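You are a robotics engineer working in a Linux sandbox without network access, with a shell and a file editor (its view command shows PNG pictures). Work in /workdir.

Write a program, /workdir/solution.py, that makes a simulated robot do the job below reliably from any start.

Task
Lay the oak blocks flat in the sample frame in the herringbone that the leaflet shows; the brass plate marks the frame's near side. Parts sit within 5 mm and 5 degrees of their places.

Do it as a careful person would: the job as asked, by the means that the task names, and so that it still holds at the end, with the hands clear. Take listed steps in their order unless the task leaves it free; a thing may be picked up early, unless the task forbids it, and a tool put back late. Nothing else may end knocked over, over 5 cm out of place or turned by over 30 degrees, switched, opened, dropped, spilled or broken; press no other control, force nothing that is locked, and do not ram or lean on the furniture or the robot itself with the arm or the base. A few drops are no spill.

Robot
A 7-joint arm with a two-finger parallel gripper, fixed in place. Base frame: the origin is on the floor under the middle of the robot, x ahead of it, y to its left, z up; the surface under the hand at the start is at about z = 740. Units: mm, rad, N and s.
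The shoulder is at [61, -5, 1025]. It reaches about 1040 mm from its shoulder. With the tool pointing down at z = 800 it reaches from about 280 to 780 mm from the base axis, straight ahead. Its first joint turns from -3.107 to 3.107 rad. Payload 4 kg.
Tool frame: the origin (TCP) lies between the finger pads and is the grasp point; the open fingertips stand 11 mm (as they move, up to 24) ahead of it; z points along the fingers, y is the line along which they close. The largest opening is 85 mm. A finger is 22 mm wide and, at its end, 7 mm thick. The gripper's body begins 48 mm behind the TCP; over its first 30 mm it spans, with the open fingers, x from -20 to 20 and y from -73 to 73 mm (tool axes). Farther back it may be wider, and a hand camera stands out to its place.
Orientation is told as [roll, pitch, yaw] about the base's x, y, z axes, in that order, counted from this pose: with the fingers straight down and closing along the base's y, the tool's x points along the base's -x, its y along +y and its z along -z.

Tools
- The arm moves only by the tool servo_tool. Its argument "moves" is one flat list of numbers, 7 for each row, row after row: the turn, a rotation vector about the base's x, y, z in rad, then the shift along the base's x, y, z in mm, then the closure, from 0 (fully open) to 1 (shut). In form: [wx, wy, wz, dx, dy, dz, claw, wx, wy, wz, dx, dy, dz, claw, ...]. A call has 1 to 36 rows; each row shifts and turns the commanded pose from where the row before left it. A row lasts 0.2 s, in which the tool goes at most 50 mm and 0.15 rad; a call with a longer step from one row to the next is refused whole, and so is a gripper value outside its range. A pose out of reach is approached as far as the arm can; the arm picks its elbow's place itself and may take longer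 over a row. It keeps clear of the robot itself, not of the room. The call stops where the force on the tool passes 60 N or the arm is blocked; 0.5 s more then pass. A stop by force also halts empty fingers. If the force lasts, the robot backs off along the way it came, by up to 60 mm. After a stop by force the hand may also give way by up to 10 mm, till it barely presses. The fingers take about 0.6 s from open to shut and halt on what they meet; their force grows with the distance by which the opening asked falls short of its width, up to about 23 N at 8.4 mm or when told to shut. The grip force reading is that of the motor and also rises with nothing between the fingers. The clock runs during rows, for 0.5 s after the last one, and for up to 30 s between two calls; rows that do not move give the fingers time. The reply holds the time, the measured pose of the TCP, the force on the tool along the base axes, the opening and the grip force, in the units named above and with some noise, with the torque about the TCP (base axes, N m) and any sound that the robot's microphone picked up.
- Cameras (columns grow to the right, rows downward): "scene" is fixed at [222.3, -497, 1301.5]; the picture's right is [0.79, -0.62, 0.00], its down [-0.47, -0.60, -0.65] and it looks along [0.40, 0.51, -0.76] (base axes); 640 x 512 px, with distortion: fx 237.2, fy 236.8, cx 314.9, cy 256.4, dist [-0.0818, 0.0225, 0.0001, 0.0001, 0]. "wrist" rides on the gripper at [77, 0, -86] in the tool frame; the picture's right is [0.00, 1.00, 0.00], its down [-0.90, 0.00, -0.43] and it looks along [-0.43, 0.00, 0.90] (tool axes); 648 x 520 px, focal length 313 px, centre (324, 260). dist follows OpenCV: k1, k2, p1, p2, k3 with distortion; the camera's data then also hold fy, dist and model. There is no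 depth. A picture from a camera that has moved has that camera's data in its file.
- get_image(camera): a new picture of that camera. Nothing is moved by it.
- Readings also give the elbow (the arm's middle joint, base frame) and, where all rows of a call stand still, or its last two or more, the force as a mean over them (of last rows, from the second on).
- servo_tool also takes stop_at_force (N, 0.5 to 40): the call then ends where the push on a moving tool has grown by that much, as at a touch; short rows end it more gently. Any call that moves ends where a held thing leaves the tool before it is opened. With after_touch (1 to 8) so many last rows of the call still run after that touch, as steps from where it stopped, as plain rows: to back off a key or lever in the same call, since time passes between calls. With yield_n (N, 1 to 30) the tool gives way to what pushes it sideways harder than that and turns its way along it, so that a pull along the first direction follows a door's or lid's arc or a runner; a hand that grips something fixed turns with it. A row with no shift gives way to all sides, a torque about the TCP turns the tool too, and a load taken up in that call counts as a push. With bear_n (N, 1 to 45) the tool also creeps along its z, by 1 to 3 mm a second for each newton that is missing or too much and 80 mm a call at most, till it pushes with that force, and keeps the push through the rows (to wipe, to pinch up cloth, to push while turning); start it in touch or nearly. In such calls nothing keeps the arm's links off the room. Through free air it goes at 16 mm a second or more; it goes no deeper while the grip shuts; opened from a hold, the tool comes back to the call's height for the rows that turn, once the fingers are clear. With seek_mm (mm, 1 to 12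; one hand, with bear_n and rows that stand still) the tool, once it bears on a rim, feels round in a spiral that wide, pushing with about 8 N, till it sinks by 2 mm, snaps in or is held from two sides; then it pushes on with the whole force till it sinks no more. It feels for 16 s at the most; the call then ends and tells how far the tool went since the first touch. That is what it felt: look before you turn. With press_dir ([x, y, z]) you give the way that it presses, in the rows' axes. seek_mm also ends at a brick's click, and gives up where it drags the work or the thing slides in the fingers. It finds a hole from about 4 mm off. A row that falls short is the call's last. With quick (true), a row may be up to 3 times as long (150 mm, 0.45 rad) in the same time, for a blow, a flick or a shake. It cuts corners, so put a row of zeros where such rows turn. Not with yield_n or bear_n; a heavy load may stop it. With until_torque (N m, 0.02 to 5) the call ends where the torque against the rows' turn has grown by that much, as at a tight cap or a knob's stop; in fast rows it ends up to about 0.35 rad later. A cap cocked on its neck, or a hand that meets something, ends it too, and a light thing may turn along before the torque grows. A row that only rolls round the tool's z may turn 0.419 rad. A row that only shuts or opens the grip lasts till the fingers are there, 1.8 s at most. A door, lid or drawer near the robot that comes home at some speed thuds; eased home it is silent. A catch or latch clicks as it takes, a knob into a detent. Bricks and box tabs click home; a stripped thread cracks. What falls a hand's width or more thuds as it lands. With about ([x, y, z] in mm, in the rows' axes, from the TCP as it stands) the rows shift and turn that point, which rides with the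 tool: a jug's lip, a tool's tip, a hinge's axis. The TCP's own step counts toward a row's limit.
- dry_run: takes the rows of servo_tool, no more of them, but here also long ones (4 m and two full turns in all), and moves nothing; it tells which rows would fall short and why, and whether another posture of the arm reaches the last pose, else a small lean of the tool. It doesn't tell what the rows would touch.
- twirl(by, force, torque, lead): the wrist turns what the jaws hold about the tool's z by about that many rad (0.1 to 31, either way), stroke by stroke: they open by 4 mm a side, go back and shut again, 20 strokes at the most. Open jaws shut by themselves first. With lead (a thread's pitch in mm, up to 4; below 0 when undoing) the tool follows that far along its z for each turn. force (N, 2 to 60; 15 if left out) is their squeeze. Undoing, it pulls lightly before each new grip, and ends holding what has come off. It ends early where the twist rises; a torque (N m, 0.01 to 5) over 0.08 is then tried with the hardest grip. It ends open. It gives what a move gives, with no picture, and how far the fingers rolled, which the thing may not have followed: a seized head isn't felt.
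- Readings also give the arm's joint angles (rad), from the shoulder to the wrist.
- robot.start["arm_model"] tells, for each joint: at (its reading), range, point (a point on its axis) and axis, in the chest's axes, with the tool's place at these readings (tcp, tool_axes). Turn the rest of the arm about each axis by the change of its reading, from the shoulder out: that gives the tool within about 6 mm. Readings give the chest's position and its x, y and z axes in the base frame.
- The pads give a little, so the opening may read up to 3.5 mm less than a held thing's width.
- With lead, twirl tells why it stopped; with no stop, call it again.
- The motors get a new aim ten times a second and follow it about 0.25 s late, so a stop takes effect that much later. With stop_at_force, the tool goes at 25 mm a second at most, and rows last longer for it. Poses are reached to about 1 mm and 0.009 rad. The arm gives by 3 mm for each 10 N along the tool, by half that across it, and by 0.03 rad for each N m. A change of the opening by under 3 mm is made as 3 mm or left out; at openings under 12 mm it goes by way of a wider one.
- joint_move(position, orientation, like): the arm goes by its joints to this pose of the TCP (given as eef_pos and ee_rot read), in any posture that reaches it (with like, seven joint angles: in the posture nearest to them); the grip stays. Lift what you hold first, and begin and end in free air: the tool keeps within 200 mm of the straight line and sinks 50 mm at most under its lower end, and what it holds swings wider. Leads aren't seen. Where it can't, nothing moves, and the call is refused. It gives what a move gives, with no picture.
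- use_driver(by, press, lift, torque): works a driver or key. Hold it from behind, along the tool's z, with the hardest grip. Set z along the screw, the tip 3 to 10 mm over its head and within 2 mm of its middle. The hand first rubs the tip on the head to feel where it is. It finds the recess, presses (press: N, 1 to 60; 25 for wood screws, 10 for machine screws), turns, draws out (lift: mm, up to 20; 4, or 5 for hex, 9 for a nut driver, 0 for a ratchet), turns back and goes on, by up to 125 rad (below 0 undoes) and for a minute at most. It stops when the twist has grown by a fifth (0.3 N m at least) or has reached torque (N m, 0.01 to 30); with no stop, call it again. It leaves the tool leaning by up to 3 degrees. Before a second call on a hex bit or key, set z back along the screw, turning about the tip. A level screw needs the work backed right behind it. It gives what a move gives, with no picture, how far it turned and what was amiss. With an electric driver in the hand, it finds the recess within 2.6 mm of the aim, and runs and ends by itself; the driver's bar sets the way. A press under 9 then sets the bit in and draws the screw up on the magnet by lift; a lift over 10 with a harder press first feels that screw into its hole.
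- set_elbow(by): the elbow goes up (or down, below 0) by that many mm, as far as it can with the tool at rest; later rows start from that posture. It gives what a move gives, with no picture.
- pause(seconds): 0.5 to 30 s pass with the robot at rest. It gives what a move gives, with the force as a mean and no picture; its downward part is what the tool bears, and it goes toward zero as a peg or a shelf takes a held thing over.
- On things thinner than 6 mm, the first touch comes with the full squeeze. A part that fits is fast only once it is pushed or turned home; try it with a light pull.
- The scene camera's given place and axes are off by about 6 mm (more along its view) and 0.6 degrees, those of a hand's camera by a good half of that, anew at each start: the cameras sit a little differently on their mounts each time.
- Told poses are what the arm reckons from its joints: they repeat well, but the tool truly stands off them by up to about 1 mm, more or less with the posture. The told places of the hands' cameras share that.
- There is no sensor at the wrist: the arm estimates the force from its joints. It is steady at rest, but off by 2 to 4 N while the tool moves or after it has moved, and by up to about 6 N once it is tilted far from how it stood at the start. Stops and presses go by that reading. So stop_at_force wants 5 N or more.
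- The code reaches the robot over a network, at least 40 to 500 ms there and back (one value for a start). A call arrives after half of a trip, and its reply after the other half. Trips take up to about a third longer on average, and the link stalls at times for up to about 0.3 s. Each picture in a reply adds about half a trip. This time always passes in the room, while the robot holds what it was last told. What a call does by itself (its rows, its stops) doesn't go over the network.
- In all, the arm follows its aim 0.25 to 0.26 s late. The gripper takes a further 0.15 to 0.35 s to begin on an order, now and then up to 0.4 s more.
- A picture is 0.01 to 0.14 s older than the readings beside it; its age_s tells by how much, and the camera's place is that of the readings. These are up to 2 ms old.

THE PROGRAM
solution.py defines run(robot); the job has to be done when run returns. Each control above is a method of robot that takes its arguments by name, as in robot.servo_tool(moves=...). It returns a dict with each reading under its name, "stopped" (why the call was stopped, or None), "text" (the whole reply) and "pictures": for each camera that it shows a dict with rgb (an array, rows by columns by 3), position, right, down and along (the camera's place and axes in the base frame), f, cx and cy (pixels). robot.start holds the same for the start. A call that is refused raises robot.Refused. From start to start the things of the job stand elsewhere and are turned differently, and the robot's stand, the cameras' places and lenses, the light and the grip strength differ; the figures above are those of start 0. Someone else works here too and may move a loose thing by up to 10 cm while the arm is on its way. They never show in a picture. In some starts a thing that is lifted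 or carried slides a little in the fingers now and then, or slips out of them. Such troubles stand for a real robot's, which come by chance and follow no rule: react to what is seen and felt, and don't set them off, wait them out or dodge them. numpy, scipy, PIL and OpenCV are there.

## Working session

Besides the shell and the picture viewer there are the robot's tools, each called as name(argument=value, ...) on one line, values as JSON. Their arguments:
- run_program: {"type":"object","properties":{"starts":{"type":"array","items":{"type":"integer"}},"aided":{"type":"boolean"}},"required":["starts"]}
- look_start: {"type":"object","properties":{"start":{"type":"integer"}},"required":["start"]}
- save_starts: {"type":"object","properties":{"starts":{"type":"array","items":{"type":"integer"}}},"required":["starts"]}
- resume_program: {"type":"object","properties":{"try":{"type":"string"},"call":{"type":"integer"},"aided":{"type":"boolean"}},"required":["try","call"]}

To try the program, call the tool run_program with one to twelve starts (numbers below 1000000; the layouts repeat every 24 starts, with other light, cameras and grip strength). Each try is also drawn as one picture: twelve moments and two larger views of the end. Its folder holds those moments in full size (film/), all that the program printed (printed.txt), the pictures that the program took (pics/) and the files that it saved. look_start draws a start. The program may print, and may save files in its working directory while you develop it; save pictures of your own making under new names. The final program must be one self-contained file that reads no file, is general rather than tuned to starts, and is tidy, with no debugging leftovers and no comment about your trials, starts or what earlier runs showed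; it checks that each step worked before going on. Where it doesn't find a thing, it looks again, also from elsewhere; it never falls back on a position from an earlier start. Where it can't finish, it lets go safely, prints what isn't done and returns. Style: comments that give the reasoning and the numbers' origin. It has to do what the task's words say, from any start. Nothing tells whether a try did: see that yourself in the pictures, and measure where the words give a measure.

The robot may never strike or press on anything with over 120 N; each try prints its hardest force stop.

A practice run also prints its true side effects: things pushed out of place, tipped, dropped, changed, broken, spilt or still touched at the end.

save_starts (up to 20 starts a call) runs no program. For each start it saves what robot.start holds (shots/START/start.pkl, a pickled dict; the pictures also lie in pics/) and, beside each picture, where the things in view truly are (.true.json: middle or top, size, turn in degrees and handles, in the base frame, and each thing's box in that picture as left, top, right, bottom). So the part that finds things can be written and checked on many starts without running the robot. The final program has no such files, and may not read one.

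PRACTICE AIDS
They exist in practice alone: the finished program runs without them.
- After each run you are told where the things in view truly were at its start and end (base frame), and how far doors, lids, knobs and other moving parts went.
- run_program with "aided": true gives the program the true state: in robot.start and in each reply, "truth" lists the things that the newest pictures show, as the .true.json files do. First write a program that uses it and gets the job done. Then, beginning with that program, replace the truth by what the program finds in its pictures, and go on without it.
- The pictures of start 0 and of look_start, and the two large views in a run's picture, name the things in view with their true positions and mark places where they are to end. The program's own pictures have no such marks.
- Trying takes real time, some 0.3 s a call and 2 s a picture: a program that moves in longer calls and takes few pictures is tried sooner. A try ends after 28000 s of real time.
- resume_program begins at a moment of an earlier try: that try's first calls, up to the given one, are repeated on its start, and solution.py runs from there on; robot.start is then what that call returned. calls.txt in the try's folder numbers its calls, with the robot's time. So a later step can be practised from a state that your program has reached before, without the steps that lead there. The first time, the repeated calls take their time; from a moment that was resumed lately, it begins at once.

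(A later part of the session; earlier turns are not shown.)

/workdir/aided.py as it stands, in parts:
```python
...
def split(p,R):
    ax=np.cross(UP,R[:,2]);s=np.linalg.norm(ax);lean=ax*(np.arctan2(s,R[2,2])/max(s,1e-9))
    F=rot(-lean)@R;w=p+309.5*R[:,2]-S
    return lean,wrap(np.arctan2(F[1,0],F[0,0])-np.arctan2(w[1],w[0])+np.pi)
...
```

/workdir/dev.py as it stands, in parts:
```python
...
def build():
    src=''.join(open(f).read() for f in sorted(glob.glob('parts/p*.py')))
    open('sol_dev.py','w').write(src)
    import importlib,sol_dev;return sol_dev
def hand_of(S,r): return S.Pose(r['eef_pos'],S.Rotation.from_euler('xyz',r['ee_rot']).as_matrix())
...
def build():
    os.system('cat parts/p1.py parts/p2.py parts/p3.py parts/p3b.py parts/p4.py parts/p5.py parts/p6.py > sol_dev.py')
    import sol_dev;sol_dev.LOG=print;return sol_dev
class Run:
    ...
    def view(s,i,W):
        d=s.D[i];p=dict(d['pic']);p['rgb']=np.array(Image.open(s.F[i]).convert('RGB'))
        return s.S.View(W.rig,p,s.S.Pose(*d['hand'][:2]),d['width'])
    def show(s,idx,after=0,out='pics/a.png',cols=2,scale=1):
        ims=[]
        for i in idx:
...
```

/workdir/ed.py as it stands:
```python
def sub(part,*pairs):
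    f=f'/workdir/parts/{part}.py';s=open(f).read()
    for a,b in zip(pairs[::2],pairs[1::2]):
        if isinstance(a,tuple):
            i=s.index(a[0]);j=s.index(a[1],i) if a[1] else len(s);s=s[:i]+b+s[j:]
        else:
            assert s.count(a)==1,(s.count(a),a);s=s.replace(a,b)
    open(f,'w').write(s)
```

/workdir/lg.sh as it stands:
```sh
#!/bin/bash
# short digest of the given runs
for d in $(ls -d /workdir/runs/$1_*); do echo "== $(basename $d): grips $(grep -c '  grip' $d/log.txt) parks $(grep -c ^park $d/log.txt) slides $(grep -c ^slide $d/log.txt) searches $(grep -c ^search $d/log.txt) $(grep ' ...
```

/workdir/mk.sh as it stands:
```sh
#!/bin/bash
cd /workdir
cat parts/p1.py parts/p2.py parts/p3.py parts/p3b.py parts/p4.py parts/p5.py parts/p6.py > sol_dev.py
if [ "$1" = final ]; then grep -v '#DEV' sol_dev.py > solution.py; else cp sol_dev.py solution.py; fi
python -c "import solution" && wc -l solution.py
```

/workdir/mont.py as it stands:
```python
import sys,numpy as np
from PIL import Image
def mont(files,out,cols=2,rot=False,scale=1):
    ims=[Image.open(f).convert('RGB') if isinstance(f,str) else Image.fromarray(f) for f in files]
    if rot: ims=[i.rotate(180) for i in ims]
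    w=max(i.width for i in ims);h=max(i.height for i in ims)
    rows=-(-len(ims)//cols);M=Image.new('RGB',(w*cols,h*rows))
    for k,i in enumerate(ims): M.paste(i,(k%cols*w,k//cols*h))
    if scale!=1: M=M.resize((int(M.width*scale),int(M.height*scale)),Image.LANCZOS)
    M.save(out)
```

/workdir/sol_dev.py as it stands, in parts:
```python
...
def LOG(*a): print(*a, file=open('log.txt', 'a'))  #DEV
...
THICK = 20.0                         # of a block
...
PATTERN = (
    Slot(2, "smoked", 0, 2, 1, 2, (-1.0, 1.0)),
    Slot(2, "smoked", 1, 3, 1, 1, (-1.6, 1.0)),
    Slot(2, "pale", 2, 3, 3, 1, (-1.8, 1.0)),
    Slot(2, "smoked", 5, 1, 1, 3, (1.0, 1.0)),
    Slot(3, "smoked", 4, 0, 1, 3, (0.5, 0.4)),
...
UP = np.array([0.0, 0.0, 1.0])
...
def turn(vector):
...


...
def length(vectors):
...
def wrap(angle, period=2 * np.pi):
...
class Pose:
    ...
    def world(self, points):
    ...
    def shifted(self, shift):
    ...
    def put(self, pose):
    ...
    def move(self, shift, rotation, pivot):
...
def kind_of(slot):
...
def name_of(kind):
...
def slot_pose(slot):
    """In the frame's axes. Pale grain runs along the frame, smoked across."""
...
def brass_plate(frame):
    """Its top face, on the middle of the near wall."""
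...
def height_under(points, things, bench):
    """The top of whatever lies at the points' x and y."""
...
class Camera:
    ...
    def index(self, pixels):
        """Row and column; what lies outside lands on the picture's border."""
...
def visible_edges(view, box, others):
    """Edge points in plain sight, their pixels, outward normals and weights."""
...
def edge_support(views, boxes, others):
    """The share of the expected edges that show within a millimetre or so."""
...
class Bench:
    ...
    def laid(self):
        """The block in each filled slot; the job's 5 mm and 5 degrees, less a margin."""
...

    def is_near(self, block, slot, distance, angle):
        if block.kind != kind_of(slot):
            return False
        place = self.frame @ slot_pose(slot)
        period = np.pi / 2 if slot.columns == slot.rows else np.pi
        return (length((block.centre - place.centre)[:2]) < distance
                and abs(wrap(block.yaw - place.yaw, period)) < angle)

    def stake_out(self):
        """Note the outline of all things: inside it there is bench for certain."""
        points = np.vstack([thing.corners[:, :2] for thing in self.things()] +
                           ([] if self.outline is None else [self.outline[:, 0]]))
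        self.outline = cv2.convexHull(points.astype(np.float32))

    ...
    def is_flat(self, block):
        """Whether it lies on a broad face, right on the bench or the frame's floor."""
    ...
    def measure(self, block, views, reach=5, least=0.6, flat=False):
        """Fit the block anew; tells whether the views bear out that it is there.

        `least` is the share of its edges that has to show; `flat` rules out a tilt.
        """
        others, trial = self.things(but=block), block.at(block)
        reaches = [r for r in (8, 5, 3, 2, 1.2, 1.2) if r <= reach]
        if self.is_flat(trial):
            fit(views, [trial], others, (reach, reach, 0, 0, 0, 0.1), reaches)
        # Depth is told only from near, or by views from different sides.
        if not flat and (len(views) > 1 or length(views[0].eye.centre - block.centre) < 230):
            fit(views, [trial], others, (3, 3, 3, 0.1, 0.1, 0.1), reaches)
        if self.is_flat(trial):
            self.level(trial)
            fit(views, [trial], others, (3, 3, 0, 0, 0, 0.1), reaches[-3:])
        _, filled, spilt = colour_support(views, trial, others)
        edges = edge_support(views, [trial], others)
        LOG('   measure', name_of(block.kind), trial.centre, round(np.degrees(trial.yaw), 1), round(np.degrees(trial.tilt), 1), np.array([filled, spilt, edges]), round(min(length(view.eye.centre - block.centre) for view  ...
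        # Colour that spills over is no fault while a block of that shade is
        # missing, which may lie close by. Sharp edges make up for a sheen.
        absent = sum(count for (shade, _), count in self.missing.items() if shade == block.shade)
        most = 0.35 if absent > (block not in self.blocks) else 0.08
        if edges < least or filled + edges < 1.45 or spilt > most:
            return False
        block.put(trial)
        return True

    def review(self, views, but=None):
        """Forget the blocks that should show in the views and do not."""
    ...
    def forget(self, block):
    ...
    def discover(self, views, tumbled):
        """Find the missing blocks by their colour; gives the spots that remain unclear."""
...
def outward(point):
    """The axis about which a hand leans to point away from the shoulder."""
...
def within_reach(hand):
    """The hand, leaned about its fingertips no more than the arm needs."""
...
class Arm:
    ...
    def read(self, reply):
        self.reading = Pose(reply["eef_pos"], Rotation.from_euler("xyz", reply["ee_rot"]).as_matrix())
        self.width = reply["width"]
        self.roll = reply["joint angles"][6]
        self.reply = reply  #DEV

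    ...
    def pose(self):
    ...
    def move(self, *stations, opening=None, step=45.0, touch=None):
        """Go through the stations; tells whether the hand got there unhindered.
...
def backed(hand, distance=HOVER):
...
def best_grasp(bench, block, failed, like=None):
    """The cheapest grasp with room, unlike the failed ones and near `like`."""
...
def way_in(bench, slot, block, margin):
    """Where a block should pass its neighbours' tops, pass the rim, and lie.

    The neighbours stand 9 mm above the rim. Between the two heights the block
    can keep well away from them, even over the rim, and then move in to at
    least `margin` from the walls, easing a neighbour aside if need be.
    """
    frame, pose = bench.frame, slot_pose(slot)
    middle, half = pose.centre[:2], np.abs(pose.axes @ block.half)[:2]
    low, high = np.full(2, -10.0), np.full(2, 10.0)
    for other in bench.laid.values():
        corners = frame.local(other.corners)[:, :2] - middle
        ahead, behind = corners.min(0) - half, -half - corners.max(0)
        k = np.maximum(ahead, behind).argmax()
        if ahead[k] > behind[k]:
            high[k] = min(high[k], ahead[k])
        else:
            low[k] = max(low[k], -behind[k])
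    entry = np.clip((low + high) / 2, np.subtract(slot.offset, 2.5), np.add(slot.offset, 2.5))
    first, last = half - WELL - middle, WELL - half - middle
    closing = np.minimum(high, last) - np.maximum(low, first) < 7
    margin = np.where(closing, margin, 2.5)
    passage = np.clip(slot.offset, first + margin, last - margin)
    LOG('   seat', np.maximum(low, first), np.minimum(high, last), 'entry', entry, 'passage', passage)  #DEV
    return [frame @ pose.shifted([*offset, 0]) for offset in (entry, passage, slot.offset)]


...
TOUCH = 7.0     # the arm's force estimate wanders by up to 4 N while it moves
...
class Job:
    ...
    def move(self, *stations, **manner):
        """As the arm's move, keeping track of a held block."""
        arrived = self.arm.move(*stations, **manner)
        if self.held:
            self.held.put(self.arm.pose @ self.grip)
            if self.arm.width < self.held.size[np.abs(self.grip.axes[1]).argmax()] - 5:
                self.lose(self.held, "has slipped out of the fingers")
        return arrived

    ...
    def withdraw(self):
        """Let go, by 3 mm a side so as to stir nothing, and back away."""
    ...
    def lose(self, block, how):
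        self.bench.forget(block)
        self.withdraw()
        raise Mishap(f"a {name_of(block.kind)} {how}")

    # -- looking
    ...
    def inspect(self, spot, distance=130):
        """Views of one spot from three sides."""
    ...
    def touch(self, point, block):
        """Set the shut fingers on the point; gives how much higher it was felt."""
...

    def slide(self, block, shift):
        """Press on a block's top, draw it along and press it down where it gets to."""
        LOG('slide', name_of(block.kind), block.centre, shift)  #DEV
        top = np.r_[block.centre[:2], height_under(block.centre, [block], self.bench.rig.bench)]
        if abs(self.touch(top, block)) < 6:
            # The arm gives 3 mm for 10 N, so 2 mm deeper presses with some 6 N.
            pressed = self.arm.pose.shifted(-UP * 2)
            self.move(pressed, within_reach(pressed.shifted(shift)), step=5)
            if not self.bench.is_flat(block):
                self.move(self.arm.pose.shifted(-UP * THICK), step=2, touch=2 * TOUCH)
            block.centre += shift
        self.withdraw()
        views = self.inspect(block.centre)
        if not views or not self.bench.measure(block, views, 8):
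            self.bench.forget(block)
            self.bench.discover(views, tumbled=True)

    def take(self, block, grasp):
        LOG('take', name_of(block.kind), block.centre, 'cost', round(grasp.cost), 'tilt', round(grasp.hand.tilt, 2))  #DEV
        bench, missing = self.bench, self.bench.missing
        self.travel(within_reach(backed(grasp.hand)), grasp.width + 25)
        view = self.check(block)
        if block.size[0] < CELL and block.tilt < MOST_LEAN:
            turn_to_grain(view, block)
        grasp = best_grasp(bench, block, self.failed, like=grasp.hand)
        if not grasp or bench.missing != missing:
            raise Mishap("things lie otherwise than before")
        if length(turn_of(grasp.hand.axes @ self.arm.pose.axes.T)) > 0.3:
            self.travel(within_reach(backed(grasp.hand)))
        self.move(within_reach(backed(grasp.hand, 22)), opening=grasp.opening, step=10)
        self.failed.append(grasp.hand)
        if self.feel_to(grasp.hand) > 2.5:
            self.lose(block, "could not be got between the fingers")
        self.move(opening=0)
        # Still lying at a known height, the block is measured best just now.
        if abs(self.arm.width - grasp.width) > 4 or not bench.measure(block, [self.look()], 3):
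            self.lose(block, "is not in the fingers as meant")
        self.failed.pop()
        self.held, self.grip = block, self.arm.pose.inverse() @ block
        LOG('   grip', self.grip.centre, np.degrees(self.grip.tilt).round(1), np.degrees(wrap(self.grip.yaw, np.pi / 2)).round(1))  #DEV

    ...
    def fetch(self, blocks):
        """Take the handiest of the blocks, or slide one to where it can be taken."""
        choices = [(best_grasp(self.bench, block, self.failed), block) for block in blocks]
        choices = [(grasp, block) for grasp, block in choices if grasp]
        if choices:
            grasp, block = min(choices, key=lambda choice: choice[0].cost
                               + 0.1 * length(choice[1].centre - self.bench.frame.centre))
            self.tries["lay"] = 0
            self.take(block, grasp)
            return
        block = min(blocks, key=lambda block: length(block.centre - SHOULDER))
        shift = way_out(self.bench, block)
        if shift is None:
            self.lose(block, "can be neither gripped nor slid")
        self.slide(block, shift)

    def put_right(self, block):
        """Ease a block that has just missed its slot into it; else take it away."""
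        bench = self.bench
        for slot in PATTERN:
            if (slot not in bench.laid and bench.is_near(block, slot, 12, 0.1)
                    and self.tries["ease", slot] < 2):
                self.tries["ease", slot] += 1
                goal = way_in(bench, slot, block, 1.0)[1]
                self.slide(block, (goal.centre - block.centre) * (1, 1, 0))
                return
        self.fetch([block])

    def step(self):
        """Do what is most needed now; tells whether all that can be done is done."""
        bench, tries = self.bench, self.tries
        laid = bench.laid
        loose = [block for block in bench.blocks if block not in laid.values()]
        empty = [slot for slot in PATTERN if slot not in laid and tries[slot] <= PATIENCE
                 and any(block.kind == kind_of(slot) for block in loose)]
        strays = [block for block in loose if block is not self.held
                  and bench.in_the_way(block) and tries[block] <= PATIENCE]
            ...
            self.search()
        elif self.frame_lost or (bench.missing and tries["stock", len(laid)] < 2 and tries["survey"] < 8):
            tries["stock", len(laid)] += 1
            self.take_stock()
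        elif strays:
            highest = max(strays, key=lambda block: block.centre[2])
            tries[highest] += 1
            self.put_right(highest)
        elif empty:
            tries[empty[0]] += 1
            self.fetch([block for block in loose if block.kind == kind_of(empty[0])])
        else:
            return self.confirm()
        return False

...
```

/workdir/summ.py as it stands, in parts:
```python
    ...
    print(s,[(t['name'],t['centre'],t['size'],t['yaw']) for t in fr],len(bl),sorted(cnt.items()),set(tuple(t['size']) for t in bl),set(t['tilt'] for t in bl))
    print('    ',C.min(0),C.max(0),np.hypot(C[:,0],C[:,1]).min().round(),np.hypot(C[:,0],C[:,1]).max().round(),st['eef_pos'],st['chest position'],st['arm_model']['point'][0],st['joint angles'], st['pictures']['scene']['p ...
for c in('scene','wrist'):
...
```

View /workdir/pics/a.png

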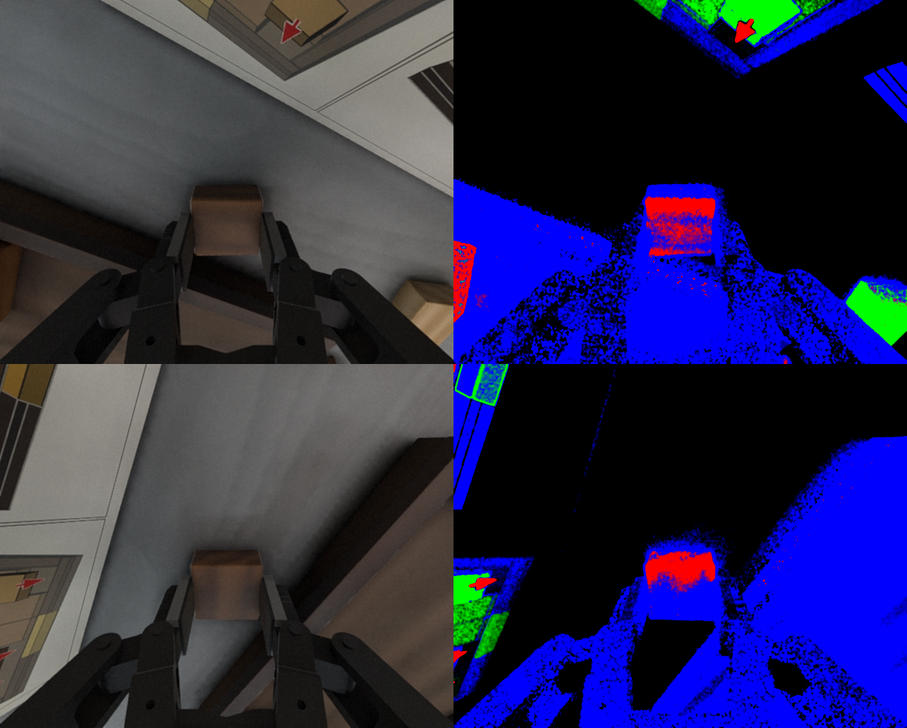

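```bash
cd /workdir && cat > t.py <<'EOF'
from ed import sub
sub('p3b','filled + edges < 1.45','filled + 2 * edges < 2.15',
('    def is_near(','    def stake_out'),
'''    def misfit(self, block, slot):
        """The level shift and the turn that would bring the block to the slot."""
        place = self.frame @ slot_pose(slot)
        period = np.pi / 2 if slot.columns == slot.rows else np.pi
        return (place.centre - block.centre) * (1, 1, 0), wrap(place.yaw - block.yaw, period)

    def is_near(self, block, slot, distance, angle):
        if block.kind != kind_of(slot):
            return False
        shift, spin = self.misfit(block, slot)
        return length(shift) < distance and abs(spin) < angle

''')
sub('p5',
'''    entry = np.clip((low + high) / 2, np.subtract(slot.offset, 2.5), np.add(slot.offset, 2.5))
''','''    berth = np.minimum((high - low) / 2, 2.7)
    entry = np.clip(slot.offset, low + berth, high - berth)
''')
sub('p6',
('    def slide(self','    def take(self'),
'''    def slide(self, block, shift, spin=0.0):
        """Press on a block's top, draw it along and press it down where it gets to."""
        LOG('slide', name_of(block.kind), block.centre, shift, spin)  #DEV
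        bench = self.bench
        top = np.r_[block.centre[:2], height_under(block.centre, [block], bench.rig.bench)]
        if abs(self.touch(top, block)) < 8:
            # The arm gives 3 mm for 10 N, so 2 mm deeper presses with some 6 N.
            start, end = (self.arm.pose.shifted(-UP * 2) for _ in range(2))
            end.move(shift, UP * spin, top)
            self.move(start, within_reach(end), step=5)
            if not bench.is_flat(block):
                self.move(self.arm.pose.shifted(-UP * THICK), step=2, touch=2 * TOUCH)
            block.move(shift, UP * spin, top)
        self.withdraw()
        views = self.inspect(block.centre)
        if not views or not bench.measure(block, views, 8, least=0.75):
            bench.forget(block)
            bench.review(views)
            bench.discover(views, tumbled=True)

    def ease(self, block, slot):
        """Slide a block that has just missed its slot into it."""
        self.tries["ease", slot] += 1
        shift, spin = self.bench.misfit(block, slot)
        # One that hangs needs the play on both sides to drop in.
        if self.bench.is_flat(block):
            shift += self.bench.frame.axes[:, :2] @ slot.offset
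        self.slide(block, shift, spin)

''',
('    def put_right(self','    def step(self'),
'''    def put_right(self, block):
        """Ease a block that is in the way into its slot, or else take it away."""
        for slot in PATTERN:
            if (slot not in self.bench.laid and self.bench.is_near(block, slot, 12, 0.15)
                    and self.tries["ease", slot] < 2):
                return self.ease(block, slot)
        return self.fetch([block])

    def crooked(self, limit):
        """The slots whose block has a corner more than `limit` mm from where it was meant."""
        slots = []
        for slot, block in self.bench.laid.items():
            shift, spin = self.bench.misfit(block, slot)
            shift += self.bench.frame.axes[:, :2] @ slot.offset
            if length(shift) + abs(spin) * block.half[0] > limit and self.tries["ease", slot] < 2:
                slots.append(slot)
        return slots

''',
'''        elif empty:
            tries[empty[0]] += 1
''','''        elif empty and crooked:
            self.ease(laid[crooked[0]], crooked[0])
        elif empty:
            tries[empty[0]] += 1
''',
'''        if self.held:
            if (empty and''','''        # Laid blocks are held to a finer measure once the next one would not go in.
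        crooked = self.crooked(3.5 if tries["lay"] < 3 else 1.5)
        if self.held:
            if (empty and''',
'''        self.withdraw()
        block.put(place @ flip)
''','''        self.tries["lay"] = 0
        self.withdraw()
        block.put(place @ flip)
''')
EOF
python t.py && ./mk.sh
```

```text
1797 solution.py
```

run_program(starts=[13,15,17,18,19,20,21,22])

```text
start 13: the program ran to its end; ended at 370 s after 212 calls; force stops 0; side effects: none; picture: runs/017_start13/film.png
truly, at the start (base frame, mm): sample frame middle [495.0, 28.0, 755.0], turned 13.0 degrees; short smoked oak block middle [758.0, -196.0, 750.0], turned 94.0 degrees; square smoked oak block middle [510.0, -211.0, 750.0], turned 40.0 degrees; long pale oak block middle [501.0, 430.0, 750.0], turned 84.0 degrees; long smoked oak block middle [577.0, 266.0, 750.0], turned 55.0 degrees; long pale oak block middle [481.0, -361.0, 750.0], turned 19.0 degrees; long smoked oak block middle [525.0, -137.0, 750.0], turned 0.0 degrees; long pale oak block middle [644.0, 471.0, 750.0], turned 40.0 degrees; short smoked oak block middle [729.0, 177.0, 750.0], turned 107.0 degrees; short pale oak block middle [596.0, -226.0, 750.0], turned -92.0 degrees; square smoked oak block middle [725.0, -65.0, 750.0], turned -112.0 degrees; square pale oak block middle [704.0, 282.0, 750.0], turned -61.0 degrees
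truly, at the end (base frame, mm): sample frame middle [495.0, 28.0, 755.0], turned 13.0 degrees; short smoked oak block middle [523.0, -5.0, 768.0], turned 102.0 degrees; square smoked oak block middle [422.0, 74.0, 768.0], turned 103.0 degrees; long pale oak block middle [470.0, 45.0, 768.0], turned -167.0 degrees; long smoked oak block middle [557.0, 23.0, 768.0], turned 102.0 degrees; long pale oak block middle [499.0, 92.0, 768.0], turned 13.0 degrees; long smoked oak block middle [588.0, 71.0, 768.0], turned 103.0 degrees; long pale oak block middle [441.0, -3.0, 768.0], turned 13.0 degrees; short smoked oak block middle [388.0, 46.0, 768.0], turned 103.0 degrees; short pale oak block middle [430.0, -47.0, 768.0], turned 13.0 degrees; square smoked oak block middle [489.0, -33.0, 768.0], turned -78.0 degrees; square pale oak block middle [605.0, -7.0, 768.0], turned -167.0 degrees; leaflet middle [903.0, 81.0, 873.0], turned -92.0 degrees
11 of 11 blocks lie in their places.

start 15: the program ran to its end; ended at 451 s after 227 calls; force stops 0; side effects: none; picture: runs/017_start15/film.png
truly, at the start (base frame, mm): sample frame middle [559.0, 50.0, 755.0], turned -90.0 degrees; short smoked oak block middle [576.0, -388.0, 750.0], turned 53.0 degrees; square smoked oak block middle [463.0, -254.0, 750.0], turned 119.0 degrees; long pale oak block middle [673.0, 403.0, 750.0], turned -81.0 degrees; long smoked oak block middle [701.0, 273.0, 750.0], turned 149.0 degrees; long pale oak block middle [721.0, -186.0, 750.0], turned -37.0 degrees; long smoked oak block middle [493.0, -163.0, 750.0], turned -22.0 degrees; long pale oak block middle [334.0, 386.0, 750.0], turned -142.0 degrees; short smoked oak block middle [507.0, 420.0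, 750.0], turned 73.0 degrees; short pale oak block middle [726.0, -67.0, 750.0], turned -115.0 degrees; square smoked oak block middle [362.0, -48.0, 750.0], turned 9.0 degrees; square pale oak block middle [383.0, 187.0, 750.0], turned -59.0 degrees
truly, at the end (base frame, mm): sample frame middle [560.0, 50.0, 755.0], turned -90.0 degrees; short smoked oak block middle [521.0, 30.0, 768.0], turned 0.0 degrees; square smoked oak block middle [501.0, 69.0, 768.0], turned 180.0 degrees; long pale oak block middle [541.0, 110.0, 768.0], turned -90.0 degrees; long smoked oak block middle [540.0, -9.0, 768.0], turned 180.0 degrees; long pale oak block middle [621.0, 32.0, 768.0], turned -90.0 degrees; long smoked oak block middle [581.0, -50.0, 768.0], turned 0.0 degrees; long pale oak block middle [581.0, 71.0, 768.0], turned 90.0 degrees; short smoked oak block middle [601.0, 151.0, 768.0], turned -180.0 degrees; short pale oak block middle [501.0, 129.0, 768.0], turned -90.0 degrees; square smoked oak block middle [621.0, 111.0, 768.0], turned 0.0 degrees; square pale oak block middle [501.0, -49.0, 768.0], turned -90.0 degrees; leaflet middle [893.0, 105.0, 873.0], turned -94.0 degrees
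11 of 11 blocks lie in their places.

start 17: the program ran to its end; ended at 478 s after 266 calls; force stops 0; side effects: none; picture: runs/017_start17/film.png
truly, at the start (base frame, mm): sample frame middle [585.0, 43.0, 755.0], turned -93.0 degrees; short smoked oak block middle [779.0, -271.0, 750.0], turned 141.0 degrees; square smoked oak block middle [414.0, -290.0, 750.0], turned 122.0 degrees; long pale oak block middle [494.0, 453.0, 750.0], turned -38.0 degrees; long smoked oak block middle [629.0, 312.0, 750.0], turned -3.0 degrees; long pale oak block middle [545.0, -247.0, 750.0], turned -138.0 degrees; long smoked oak block middle [556.0, -141.0, 750.0], turned 5.0 degrees; long pale oak block middle [592.0, 248.0, 750.0], turned 1.0 degrees; short smoked oak block middle [735.0, 415.0, 750.0], turned 17.0 degrees; short pale oak block middle [743.0, 43.0, 750.0], turned 70.0 degrees; square smoked oak block middle [810.0, -158.0, 750.0], turned 43.0 degrees; square pale oak block middle [358.0, 155.0, 750.0], turned 7.0 degrees
truly, at the end (base frame, mm): sample frame middle [585.0, 43.0, 755.0], turned -93.0 degrees; short smoked oak block middle [631.0, 141.0, 768.0], turned 177.0 degrees; square smoked oak block middle [649.0, 101.0, 768.0], turned 177.0 degrees; long pale oak block middle [570.0, 103.0, 768.0], turned -93.0 degrees; long smoked oak block middle [562.0, -16.0, 768.0], turned -3.0 degrees; long pale oak block middle [608.0, 61.0, 768.0], turned -93.0 degrees; long smoked oak block middle [601.0, -59.0, 768.0], turned -3.0 degrees; long pale oak block middle [645.0, 21.0, 768.0], turned 87.0 degrees; short smoked oak block middle [546.0, 25.0, 768.0], turned -3.0 degrees; short pale oak block middle [530.0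, 125.0, 768.0], turned 86.0 degrees; square smoked oak block middle [528.0, 65.0, 768.0], turned -3.0 degrees; square pale oak block middle [521.0, -53.0, 768.0], turned 87.0 degrees; leaflet middle [918.0, 133.0, 873.0], turned -95.0 degrees
11 of 11 blocks lie in their places.

start 18: the program ran to its end; ended at 492 s after 266 calls; force stops 0; side effects: none; picture: runs/017_start18/film.png
truly, at the start (base frame, mm): sample frame middle [509.0, 104.0, 755.0], turned 1.0 degrees; short smoked oak block middle [466.0, -329.0, 750.0], turned -165.0 degrees; square smoked oak block middle [659.0, -280.0, 750.0], turned 126.0 degrees; long pale oak block middle [674.0, 259.0, 750.0], turned -170.0 degrees; long smoked oak block middle [460.0, 531.0, 750.0], turned 158.0 degrees; long pale oak block middle [429.0, -178.0, 750.0], turned 35.0 degrees; long smoked oak block middle [553.0, -66.0, 750.0], turned 18.0 degrees; long pale oak block middle [471.0, 327.0, 750.0], turned -74.0 degrees; short smoked oak block middle [743.0, 426.0, 750.0], turned 51.0 degrees; short pale oak block middle [603.0, -177.0, 750.0], turned 115.0 degrees; square smoked oak block middle [683.0, -102.0, 750.0], turned -155.0 degrees; square pale oak block middle [607.0, 435.0, 750.0], turned 73.0 degrees
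truly, at the end (base frame, mm): sample frame middle [509.0, 104.0, 755.0], turned 2.0 degrees; short smoked oak block middle [407.0, 143.0, 768.0], turned -88.0 degrees; square smoked oak block middle [492.0, 45.0, 768.0], turned 91.0 degrees; long pale oak block middle [526.0, 166.0, 768.0], turned -178.0 degrees; long smoked oak block middle [569.0, 87.0, 768.0], turned 91.0 degrees; long pale oak block middle [450.0, 84.0, 768.0], turned 2.0 degrees; long smoked oak block middle [609.0, 128.0, 768.0], turned 91.0 degrees; long pale oak block middle [487.0, 125.0, 768.0], turned -179.0 degrees; short smoked oak block middle [530.0, 66.0, 768.0], turned 91.0 degrees; short pale oak block middle [432.0, 43.0, 768.0], turned -179.0 degrees; square smoked oak block middle [446.0, 164.0, 768.0], turned 92.0 degrees; square pale oak block middle [610.0, 48.0, 768.0], turned 1.0 degrees; leaflet middle [866.0, 132.0, 873.0], turned -94.0 degrees
11 of 11 blocks lie in their places.

start 19: the program ran to its end; ended at 418 s after 242 calls; force stops 0; side effects: none; picture: runs/017_start19/film.png
truly, at the start (base frame, mm): sample frame middle [402.0, 72.0, 755.0], turned 162.0 degrees; short smoked oak block middle [559.0, -150.0, 750.0], turned 119.0 degrees; square smoked oak block middle [344.0, -113.0, 750.0], turned -150.0 degrees; long pale oak block middle [602.0, 446.0, 750.0], turned 18.0 degrees; long smoked oak block middle [522.0, 339.0, 750.0], turned -1.0 degrees; long pale oak block middle [547.0, -248.0, 750.0], turned 15.0 degrees; long smoked oak block middle [658.0, 50.0, 750.0], turned 74.0 degrees; long pale oak block middle [450.0, 267.0, 750.0], turned -169.0 degrees; short smoked oak block middle [442.0, 430.0, 750.0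], turned -179.0 degrees; short pale oak block middle [688.0, -141.0, 750.0], turned 178.0 degrees; square smoked oak block middle [636.0, -67.0, 750.0], turned -95.0 degrees; square pale oak block middle [614.0, 162.0, 750.0], turned -14.0 degrees
truly, at the end (base frame, mm): sample frame middle [402.0, 72.0, 755.0], turned 162.0 degrees; short smoked oak block middle [485.0, 2.0, 768.0], turned 72.0 degrees; square smoked oak block middle [441.0, -5.0, 768.0], turned -108.0 degrees; long pale oak block middle [464.0, 71.0, 768.0], turned -18.0 degrees; long smoked oak block middle [351.0, 108.0, 768.0], turned 72.0 degrees; long pale oak block middle [414.0, 45.0, 768.0], turned -18.0 degrees; long smoked oak block middle [300.0, 83.0, 768.0], turned 72.0 degrees; long pale oak block middle [365.0, 20.0, 768.0], turned 162.0 degrees; short smoked oak block middle [395.0, 115.0, 768.0], turned 72.0 degrees; short pale oak block middle [495.0, 103.0, 768.0], turned 162.0 degrees; square smoked oak block middle [439.0, 121.0, 768.0], turned -108.0 degrees; square pale oak block middle [326.0, 159.0, 768.0], turned -18.0 degrees
11 of 11 blocks lie in their places.

start 20: the program ran to its end; ended at 2061 s after 804 calls; force stops 0; side effects: none; picture: runs/017_start20/film.png
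truly, at the start (base frame, mm): sample frame middle [615.0, 46.0, 755.0], turned -98.0 degrees; short smoked oak block middle [388.0, -201.0, 750.0], turned 180.0 degrees; square smoked oak block middle [784.0, -275.0, 750.0], turned 9.0 degrees; long pale oak block middle [646.0, 402.0, 750.0], turned 142.0 degrees; long smoked oak block middle [578.0, 271.0, 750.0], turned -81.0 degrees; long pale oak block middle [622.0, -232.0, 750.0], turned 8.0 degrees; long smoked oak block middle [536.0, -147.0, 750.0], turned 6.0 degrees; long pale oak block middle [432.0, 410.0, 750.0], turned -73.0 degrees; short smoked oak block middle [787.0, 384.0, 750.0], turned -49.0 degrees; short pale oak block middle [764.0, -151.0, 750.0], turned 2.0 degrees; square smoked oak block middle [610.0, -323.0, 750.0], turned -110.0 degrees; square pale oak block middle [400.0, 218.0, 750.0], turned 115.0 degrees
truly, at the end (base frame, mm): sample frame middle [544.0, 66.0, 755.0], turned -98.0 degrees; short smoked oak block middle [388.0, -177.0, 750.0], turned 179.0 degrees; square smoked oak block middle [784.0, -275.0, 750.0], turned 9.0 degrees; long pale oak block middle [648.0, 404.0, 750.0], turned 141.0 degrees; long smoked oak block middle [593.0, 274.0, 750.0], turned -80.0 degrees; long pale oak block middle [620.0, -211.0, 750.0], turned 5.0 degrees; long smoked oak block middle [534.0, -130.0, 750.0], turned 8.0 degrees; long pale oak block middle [432.0, 410.0, 750.0], turned -73.0 degrees; short smoked oak block middle [787.0, 384.0, 750.0], turned -49.0 degrees; short pale oak block middle [764.0, -151.0, 750.0], turned 2.0 degrees; square smoked oak block middle [617.0, -288.0, 750.0], turned -108.0 degrees; square pale oak block middle [400.0, 218.0, 750.0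], turned 115.0 degrees
0 of 11 blocks lie in their places.

start 21: the program ran to its end; ended at 649 s after 321 calls; force stops 0; side effects: none; picture: runs/017_start21/film.png
truly, at the start (base frame, mm): sample frame middle [466.0, -11.0, 755.0], turned -26.0 degrees; short smoked oak block middle [484.0, -436.0, 750.0], turned 19.0 degrees; square smoked oak block middle [679.0, -133.0, 750.0], turned 75.0 degrees; long pale oak block middle [438.0, 396.0, 750.0], turned 53.0 degrees; long smoked oak block middle [376.0, 248.0, 750.0], turned -107.0 degrees; long pale oak block middle [517.0, -242.0, 750.0], turned -49.0 degrees; long smoked oak block middle [421.0, -270.0, 750.0], turned -96.0 degrees; long pale oak block middle [633.0, 218.0, 750.0], turned 13.0 degrees; short smoked oak block middle [658.0, 408.0, 750.0], turned -110.0 degrees; short pale oak block middle [682.0, -275.0, 750.0], turned 94.0 degrees; square smoked oak block middle [588.0, -343.0, 750.0], turned -84.0 degrees; square pale oak block middle [526.0, 284.0, 750.0], turned -177.0 degrees
truly, at the end (base frame, mm): sample frame middle [466.0, -11.0, 755.0], turned -26.0 degrees; short smoked oak block middle [394.0, 70.0, 768.0], turned 64.0 degrees; square smoked oak block middle [423.0, -55.0, 768.0], turned 63.0 degrees; long pale oak block middle [404.0, -1.0, 768.0], turned -26.0 degrees; long smoked oak block middle [565.0, -37.0, 768.0], turned -116.0 degrees; long pale oak block middle [509.0, 35.0, 768.0], turned -26.0 degrees; long smoked oak block middle [511.0, -55.0, 768.0], turned -117.0 degrees; long pale oak block middle [457.0, 17.0, 768.0], turned -26.0 degrees; short smoked oak block middle [467.0, -54.0, 768.0], turned -117.0 degrees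; short pale oak block middle [368.0, -29.0, 768.0], turned -27.0 degrees; square smoked oak block middle [438.0, 70.0, 768.0], turned -116.0 degrees; square pale oak block middle [529.0, -108.0, 768.0], turned 153.0 degrees; leaflet middle [888.0, 105.0, 873.0], turned -87.0 degrees
11 of 11 blocks lie in their places.

start 22: the program ran to its end; ended at 379 s after 212 calls; force stops 0; side effects: none; picture: runs/017_start22/film.png
truly, at the start (base frame, mm): sample frame middle [608.0, 58.0, 755.0], turned -87.0 degrees; short smoked oak block middle [426.0, -212.0, 750.0], turned -15.0 degrees; square smoked oak block middle [537.0, -386.0, 750.0], turned 85.0 degrees; long pale oak block middle [658.0, 411.0, 750.0], turned -114.0 degrees; long smoked oak block middle [314.0, 187.0, 750.0], turned 146.0 degrees; long pale oak block middle [546.0, -248.0, 750.0], turned 37.0 degrees; long smoked oak block middle [488.0, -137.0, 750.0], turned -5.0 degrees; long pale oak block middle [487.0, 421.0, 750.0], turned 167.0 degrees; short smoked oak block middle [589.0, 290.0, 750.0], turned 35.0 degrees; short pale oak block middle [675.0, -212.0, 750.0], turned 40.0 degrees; square smoked oak block middle [442.0, -291.0, 750.0], turned 81.0 degrees; square pale oak block middle [421.0, 243.0, 750.0], turned -63.0 degrees
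truly, at the end (base frame, mm): sample frame middle [608.0, 59.0, 755.0], turned -86.0 degrees; short smoked oak block middle [571.0, 35.0, 768.0], turned 3.0 degrees; square smoked oak block middle [548.0, 74.0, 768.0], turned 3.0 degrees; long pale oak block middle [586.0, 117.0, 768.0], turned -86.0 degrees; long smoked oak block middle [593.0, -3.0, 768.0], turned -177.0 degrees; long pale oak block middle [671.0, 44.0, 768.0], turned 94.0 degrees; long smoked oak block middle [635.0, -41.0, 768.0], turned 4.0 degrees; long pale oak block middle [628.0, 80.0, 768.0], turned 94.0 degrees; short smoked oak block middle [643.0, 161.0, 768.0], turned 4.0 degrees; short pale oak block middle [545.0, 134.0, 768.0], turned 94.0 degrees; square smoked oak block middle [666.0, 123.0, 768.0], turned -176.0 degrees; square pale oak block middle [556.0, -45.0, 768.0], turned -87.0 degrees; leaflet middle [844.0, 95.0, 873.0], turned -95.0 degrees
11 of 11 blocks lie in their places.
```

```bash
cd /workdir; ./lg.sh 017
```

```text
== 017_start13: grips 11 parks 0 slides 0 searches 0       look 55 cpu 34

== 017_start15: grips 12 parks 0 slides 0 searches 1       look 60 cpu 38
 1 has slipped out of the fingers;
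== 017_start17: grips 14 parks 1 slides 1 searches 2       look 72 cpu 49
 2 has slipped out of the fingers;
== 017_start18: grips 14 parks 1 slides 0 searches 3       look 73 cpu 56
 1 does not show where it should be; 2 has slipped out of the fingers;
== 017_start19: grips 13 parks 0 slides 0 searches 2       look 65 cpu 46
 2 has slipped out of the fingers;
== 017_start20: grips 0 parks 0 slides 0 searches 59       look 245 cpu 451
 60 is not in the fingers as meant;
== 017_start21: grips 17 parks 1 slides 0 searches 6       look 87 cpu 86
 1 does not show where it should be; 5 has slipped out of the fingers; 11 the hand was held up on its way;
== 017_start22: grips 11 parks 0 slides 0 searches 0       look 55 cpu 32
```

```bash
cd /workdir && grep -v 'lead\|look' runs/017_start20/log.txt | sed -n '1,70p' | cut -c1-180; echo; grep -B3 -m3 'held up' runs/017_start21/log.txt | cut -c1-220
```

```text
stock Counter({('pale', (119.0, 39.0, 20.0)): 3, ('smoked', (79.0, 39.0, 20.0)): 2, ('smoked', (39.0, 39.0, 20.0)): 2, ('smoked', (119.0, 39.0, 20.0)): 2, ('pale', (79.0, 39.0, 20.
      mv 4.3 18 [ 540.3 -199.8 1080.4] err [0.3 0.2 0.4] [-0.    1.91  1.21] F [2.4, 3.7, -1.0] w 85.0 q7 1.604 
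      mv 6.0 4 [ 540.52  -79.4  1079.6 ] err [ 0.52  0.6  -0.4 ] [ 0.76  1.1  -0.86] F [0.7, 1.6, -1.3] w 85.0 q7 1.461 
      mv 7.3 3 [ 539.91    0.02 1079.96] err [-0.09  0.02 -0.04] [-3.49 -3.23 -0.79] F [0.7, -0.3, 0.1] w 85.0 q7 1.36 
      mv 13.6 28 [ 538.7     1.47 1079.75] err [-1.3   1.47 -0.25] [-0.99 -3.68  1.38] F [0.5, -0.4, -0.6] w 85.0 q7 -1.555 
      mv 15.0 3 [ 539.38   80.36 1079.88] err [-0.62  0.36 -0.12] [-0.66  4.38 -3.9 ] F [-0.8, -1.5, -0.8] w 85.0 q7 -1.649 
      mv 16.5 4 [ 540.32  200.23 1079.26] err [ 0.32  0.23 -0.74] [-1.75  1.5   4.99] F [-0.9, -2.2, -1.0] w 85.0 q7 -1.768 
leaflet [842.04  71.93   0.13] 1.3112159637257772
      mv 23.3 13 [620.18  71.12 869.9 ] err [-0.04 -0.22  0.4 ] [ 3.76 -3.24  5.18] F [-0.2, 1.9, 0.2] w 85.0 q7 -1.861 
      mv 28.4 21 [596.47  50.19 869.38] err [ 0.85  0.16 -0.12] [ 1.16 -4.42 -5.63] F [1.1, -0.2, -1.2] w 85.0 q7 -0.22 
      mv 33.5 21 [625.33  35.7  869.34] err [ 1.6   2.05 -0.16] [-0.85 -2.19 -0.48] F [0.3, 1.3, -0.5] w 85.0 q7 1.47 
   measure long smoked block [ 536.11 -147.52  750.  ] -174.1 0.0 [0.94 0.   0.89] 398
   measure long smoked block [578.34 270.01 750.  ] 99.1 0.0 [0.86 0.   0.88] 432
   measure short smoked block [ 387.87 -201.9   750.  ] 179.9 0.0 [0.87 0.   1.  ] 437
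   measure square smoked block [ 784.13 -276.41  750.  ] -80.2 0.0 [0.86 0.   1.  ] 498
   measure square smoked block [ 610.09 -324.4   750.  ] 160.2 0.0 [0.81 0.   1.  ] 462
   measure square smoked block [244.76 103.3  750.  ] -0.1 0.0 [0.4  0.18 0.4 ] 516
   measure short smoked block [787.44 382.99 750.  ] -49.1 0.0 [0.89 0.   1.  ] 547
   measure short pale block [ 764.25 -151.51  750.  ] 1.5 0.0 [0.96 0.   0.97] 458
   measure square pale block [399.97 217.26 750.  ] -154.7 0.0 [0.88 0.   0.95] 371
   measure long pale block [ 621.59 -233.11  750.  ] 8.1 0.0 [0.96 0.   1.  ] 426
   measure long pale block [646.5  401.42 750.  ] 141.8 0.0 [0.88 0.   0.91] 511
   measure long pale block [432.53 409.36 750.  ] -73.3 0.0 [0.9 0.  1. ] 516
      mv 50.3 6 [615.23  44.95 797.11] err [-0.51 -0.41  0.11] [-2.25  2.31  3.82] F [-0.7, 0.4, -1.6] w 0.0 q7 1.103 
      mv 52.6 22 [615.53  45.05 790.21] err [-0.21 -0.31 23.21] [-2.25  2.31  3.82] F [-0.3, 0.6, -0.5] w 0.0 q7 1.1 stopped in row 9: the force on the tool chang
setup 748.2050762531634 [  0.02   1.55 -15.67] [615.66  45.27 762.71] -97.9898668232335 [930.71  97.7  871.6 ] Counter()
      mv 54.7 3 [616.23  44.55 805.41] err [ 0.66 -0.53  0.2 ] [ 0.13 -2.02 -0.07] F [0.8, 0.9, -0.7] w 0.0 q7 1.112 
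      mv 56.2 2 [616.63  44.45 830.3 ] err [ 0.39 -0.15 -0.1 ] [1.95 0.15 0.93] F [1.1, 1.1, -0.7] w 70.0 q7 1.133 
take short smoked block [ 387.8  -201.4   758.21] cost 3 tilt 0.0
      mv 61.3 21 [ 386.8  -201.87  824.5 ] err [-0.99 -0.47  0.2 ] [ 0.49  0.04 -0.69] F [1.4, -1.3, 1.3] w 64.0 q7 0.269 
   measure short smoked block [ 387.73 -202.19  758.21] -180.0 0.0 [0.95 0.   0.97] 186
      mv 63.2 3 [ 387.37 -202.23  806.75] err [-0.36 -0.04  0.44] [-0.71 -0.01 -5.61] F [0.3, -0.8, 0.2] w 55.3 q7 0.25 
      mv 65.6 9 [ 387.29 -202.73  783.05] err [-0.44 -0.54 -1.26] [-0.71 -0.01  3.57] F [0.3, 0.0, 0.2] w 55.3 q7 0.236 
      mv 67.6 1 [ 387.39 -202.73  784.15] err [0.1 0.  1.1] [ 0.  0. -0.] F [0.6, 0.0, -0.2] w 0.0 q7 0.236 
   forget short smoked block [ 387.73 -202.19  758.21]
      mv 68.8 3 [ 386.99 -202.73  799.45] err [-0.4  -0.01  0.3 ] [-0.01 -2.   -0.01] F [-0.4, 0.6, -1.8] w 0.0 q7 0.253 
      mv 70.3 2 [ 386.79 -202.83  824.75] err [-0.15 -0.12  0.31] [-4.01 -4.02 -0.03] F [0.6, 0.7, -1.1] w 70.7 q7 0.278 
MISHAP a short smoked block is not in the fingers as meant
search Counter({('smoked', (79.0, 39.0, 20.0)): 1}) [array([253.78,  85.78, 760.  ]), array([ 387.73, -202.19,  768.21])]
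      mv 74.3 17 [ 384.81 -220.67  898.14] err [ 1.52  1.02 -0.06] [ 0.3   1.25 -7.37] F [0.5, 0.8, -0.9] w 85.0 q7 1.497 
      mv 79.4 21 [ 369.01 -191.16  897.73] err [-1.7   0.53 -0.47] [2.18 0.   4.98] F [-0.7, 0.3, -0.5] w 85.0 q7 -0.134 
      mv 84.4 21 [ 402.25 -187.31  898.21] err [-0.92  2.16  0.01] [ 0.82 -5.68  2.27] F [-0.4, -0.2, -1.7] w 85.0 q7 -1.868 
   measure short smoked block [ 388.   -198.76  758.21] 0.6 0.0 [0.94 0.   0.93] 247
take short smoked block [ 388.   -198.76  758.21] cost 25 tilt 0.15
      mv 96.6 25 [ 397.98 -199.19  824.37] err [ 0.63 -0.54 -0.13] [-1.5  -7.9  -4.51] F [0.7, -0.3, 0.3] w 64.4 q7 0.119 
   measure short smoked block [ 388.56 -198.79  758.21] 0.2 0.0 [0.95 0.   0.98] 187
      mv 98.0 3 [ 395.34 -198.68  806.84] err [0.11 0.09 0.15] [-0.76 -6.19  1.23] F [1.8, 0.4, -0.6] w 55.3 q7 0.098 
      mv 100.4 9 [ 392.55 -198.48  785.25] err [0.6  0.3  0.31] [-7.71 -0.22  0.27] F [-0.1, 0.5, 0.2] w 55.3 q7 0.068 
      mv 102.2 1 [ 392.55 -198.88  785.75] err [ 0.36 -0.22  0.68] [-4.63 -0.13  0.16] F [0.0, -0.2, 1.3] w 0.0 q7 0.068 
   forget short smoked block [ 388.56 -198.79  758.21]
      mv 103.4 3 [ 394.55 -198.68  799.65] err [-0.24  0.08 -0.93] [ 0.02 -0.02 -0.06] F [1.7, 0.2, -0.4] w 0.0 q7 0.066 
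      mv 104.4 2 [ 399.05 -198.48  824.45] err [ 0.77 -0.01  0.08] [ 1.99  0.99 -0.36] F [1.1, 0.1, -0.9] w 70.0 q7 0.096 
MISHAP a short smoked block is not in the fingers as meant
search Counter({('smoked', (79.0, 39.0, 20.0)): 1}) [array([ 388.56, -198.79,  768.21])]
      mv 108.5 17 [ 385.71 -218.31  897.82] err [ 1.41  0.02 -0.39] [-0.51  1.46 -2.06] F [-0.6, 0.2, -1.5] w 85.0 q7 1.407 
      mv 113.5 21 [ 369.34 -188.54  898.18] err [-2.11 -0.1  -0.02] [ 1.03 -2.37  1.34] F [-0.4, 0.3, -1.7] w 85.0 q7 -0.195 
      mv 118.6 21 [ 404.42 -183.48  898.  ] err [ 0.53  2.47 -0.2 ] [0.46 2.86 0.47] F [-0.2, 1.2, 0.0] w 85.0 q7 -1.943 
   measure short smoked block [ 386.65 -209.46  758.21] -4.0 0.0 [0.96 0.   0.87] 246
take short smoked block [ 386.65 -209.46  758.21] cost 10 tilt 0.05
      mv 130.8 24 [ 390.28 -209.8   823.92] err [ 0.5  -0.13 -0.61] [-1.45 -0.61 -1.29] F [1.1, -0.5, 0.5] w 64.0 q7 0.037 
   measure short smoked block [ 386.71 -209.7   758.21] -4.5 0.0 [0.93 0.   0.95] 186
      mv 132.2 3 [ 386.82 -209.38  805.9 ] err [ 0.11  0.33 -0.41] [-3.71  4.   -2.26] F [0.8, 0.2, 0.6] w 55.3 q7 0.009 
      mv 134.6 9 [ 386.62 -209.78  784.1 ] err [-0.09 -0.07 -0.21] [-3.71  4.   -2.26] F [1.2, 0.2, -1.3] w 55.3 q7 -0.023 
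      mv 136.1 1 [ 386.92 -209.58  784.29] err [0.25 0.15 0.07] [ 4.44 -2.13  5.63] F [1.6, 0.7, -1.3] w 0.0 q7 -0.009 
   forget short smoked block [ 386.71 -209.7   758.21]
      mv 137.3 3 [ 386.62 -209.68  799.49] err [-0.29 -0.06  0.2 ] [ 0.02  0.   -1.02] F [0.6, 0.5, -2.8] w 0.0 q7 0.016 
      mv 138.8 2 [ 387.22 -209.68  824.69] err [0.61 0.07 0.2 ] [-0.9   1.07  0.98] F [0.5, 0.1, -1.3] w 70.0 q7 0.035 
MISHAP a short smoked block is not in the fingers as meant
search Counter({('smoked', (79.0, 39.0, 20.0)): 1}) [array([ 386.71, -209.7 ,  768.21])]
      mv 143.1 18 [ 382.65 -228.96  897.39] err [ 0.73  0.17 -0.81] [-1.64  0.39 -2.59] F [-0.4, 0.6, -1.9] w 85.0 q7 1.325 

   measure square smoked block [495.8  106.79 760.3 ] 155.9 88.4 [0.86 0.   0.95] 215
take long smoked block [539.52 112.63 774.3 ] cost 5 tilt 0.65
      mv 321.9 30 [577.17 113.77 874.46] err [-2.07 -3.74 47.55] [-59.09 -47.81 -90.16] F [0.9, 0.2, 1.3] w 64.4 q7 0.88 
MISHAP the hand was held up on its way
take long smoked block [539.52 112.63 774.3 ] cost 5 tilt 0.65
      mv 323.2 5 [577.97 114.35 875.35] err [-1.27 -3.16 48.44] [-39.45 -50.42 -74.91] F [0.8, 0.7, 0.6] w 64.4 q7 0.901 
MISHAP the hand was held up on its way
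take long smoked block [539.52 112.63 774.3 ] cost 5 tilt 0.65
      mv 324.6 5 [577.88 115.23 875.65] err [-1.36 -2.28 48.74] [-31.28 -46.13 -57.05] F [0.8, 0.8, -0.6] w 64.4 q7 0.942 
MISHAP the hand was held up on its way
```

```bash
cd /workdir && cat > t.py <<'EOF'
from dev import *
S=build();S.LOG=lambda*a:0
m=start(0)['arm_model'];print([j['range'] for j in m['joints']] if 'joints' in m else m)
def bend(hand):
    w=hand.world(S.UP*S.WRIST)-S.SHOULDER;d=S.length(w)
    a=np.arccos(np.clip((d*d+314**2-421**2)/(2*d*314),-1,1))
    f=S.turn(-S.outward(w+S.SHOULDER)*a)@w/d
    return np.arccos(-f@hand.axes[:,2])
print(bend(hand_of(S,start(0))),start(0)['joint angles'])
R=Run(S,'017_start21')
L=open(R.dir+'/log.txt').read();i=int(L[:L.index('held up')].rsplit('look ',1)[1].split()[0]);print(i)
W=R.bench(i+1);b=min(W.blocks,key=lambda b:S.length(b.centre-[539.5,112.6,774]));g=S.best_grasp(W,b,[]);print(bend(g.hand),bend(S.backed(g.hand)),bend(S.backed(g.hand).shifted(S.UP*48)))
R.show([i-2,i-1,i,i+1],after=3,scale=.8)
for n in ['017_start20','017_start21','016_start3','017_start19','016_start9']:
    R=Run(S,n);o=[]
    for i in range(9,min(len(R.D),90)):
        W=R.bench(i);v=R.view(i,W);P=[W.frame,S.brass_plate(W.frame)];O=W.blocks+[W.leaflet]
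        e=sum(S.visible_edges(v,p,O)[3].sum() for p in P)
        if e>25:o.append((round(S.edge_support([v],P,O),2),int(e),i))
    print(n,len(o),[tuple(map(float,x)) for x in (sorted(o)[:8] if n[-2:]!='20' else o[:40])])
EOF
python t.py
```

```text
{'at': [0.24836, 0.26896, -0.45693, 1.47794, 0.11816, 1.42279, 2.43334], 'range': [[-3.05433, 3.05433], [-2.19911, 2.19911], [-3.05433, 3.05433], [0.03491, 2.53073], [-3.05433, 3.05433], [-2.04204, 2.04204], [-3.05433, 3.05433]], 'point': [[60.0, 0.0, -128.4], [61.3, -5.2, 0.0], [117.1, 2.4, 202.8], [167.3, 21.0, 406.4], [319.7, 160.0, 376.3], [399.2, 228.3, 360.6], [398.9, 228.5, 193.1]], 'axis': [[0.0, 0.0, 1.0], [-0.2459, 0.9693, 0.0], [-0.2576, -0.0654, -0.964], [-0.6329, 0.7653, 0.1173], [-0.7509, -0.6436, 0.1481], [-0.6507, 0.7593, 0.0006], [0.0009, 0.0, 1.0]], 'slides': [False, False, False, False, False, False, False], 'tcp': [398.8, 228.5, 51.1], 'tool_axes': [[-1.0, -0.0003, 0.0009], [-0.0003, 1.0, 0.0], [-0.0009, 0.0, -1.0]]}
1.4151632159334286 [0.248, 0.269, -0.457, 1.478, 0.119, 1.422, 2.433]
40
1.857494990618239 2.056555126035266 2.1649549949272604
017_start20 4 [(0.03, 29.0, 76.0), (0.0, 37.0, 80.0), (0.03, 38.0, 84.0), (0.0, 38.0, 86.0)]
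017_start21 47 [(0.11, 60.0, 15.0), (0.17, 38.0, 18.0), (0.28, 103.0, 47.0), (0.43, 89.0, 30.0), (0.49, 66.0, 31.0), (0.51, 65.0, 16.0), (0.6, 118.0, 29.0), (0.61, 187.0, 85.0)]
016_start3 41 [(0.11, 31.0, 44.0), (0.14, 47.0, 43.0), (0.47, 83.0, 45.0), (0.62, 44.0, 27.0), (0.62, 61.0, 69.0), (0.66, 39.0, 22.0), (0.7, 37.0, 11.0), (0.71, 57.0, 37.0)]
017_start19 28 [(0.77, 53.0, 15.0), (0.88, 124.0, 29.0), (0.88, 132.0, 28.0), (0.9, 83.0, 27.0), (0.91, 84.0, 32.0), (0.93, 53.0, 19.0), (0.94, 61.0, 61.0), (0.94, 77.0, 36.0)]
016_start9 31 [(0.26, 35.0, 17.0), (0.5, 52.0, 61.0), (0.55, 25.0, 56.0), (0.67, 37.0, 11.0), (0.68, 35.0, 55.0), (0.8, 181.0, 25.0), (0.85, 146.0, 26.0), (0.88, 42.0, 23.0)]
```

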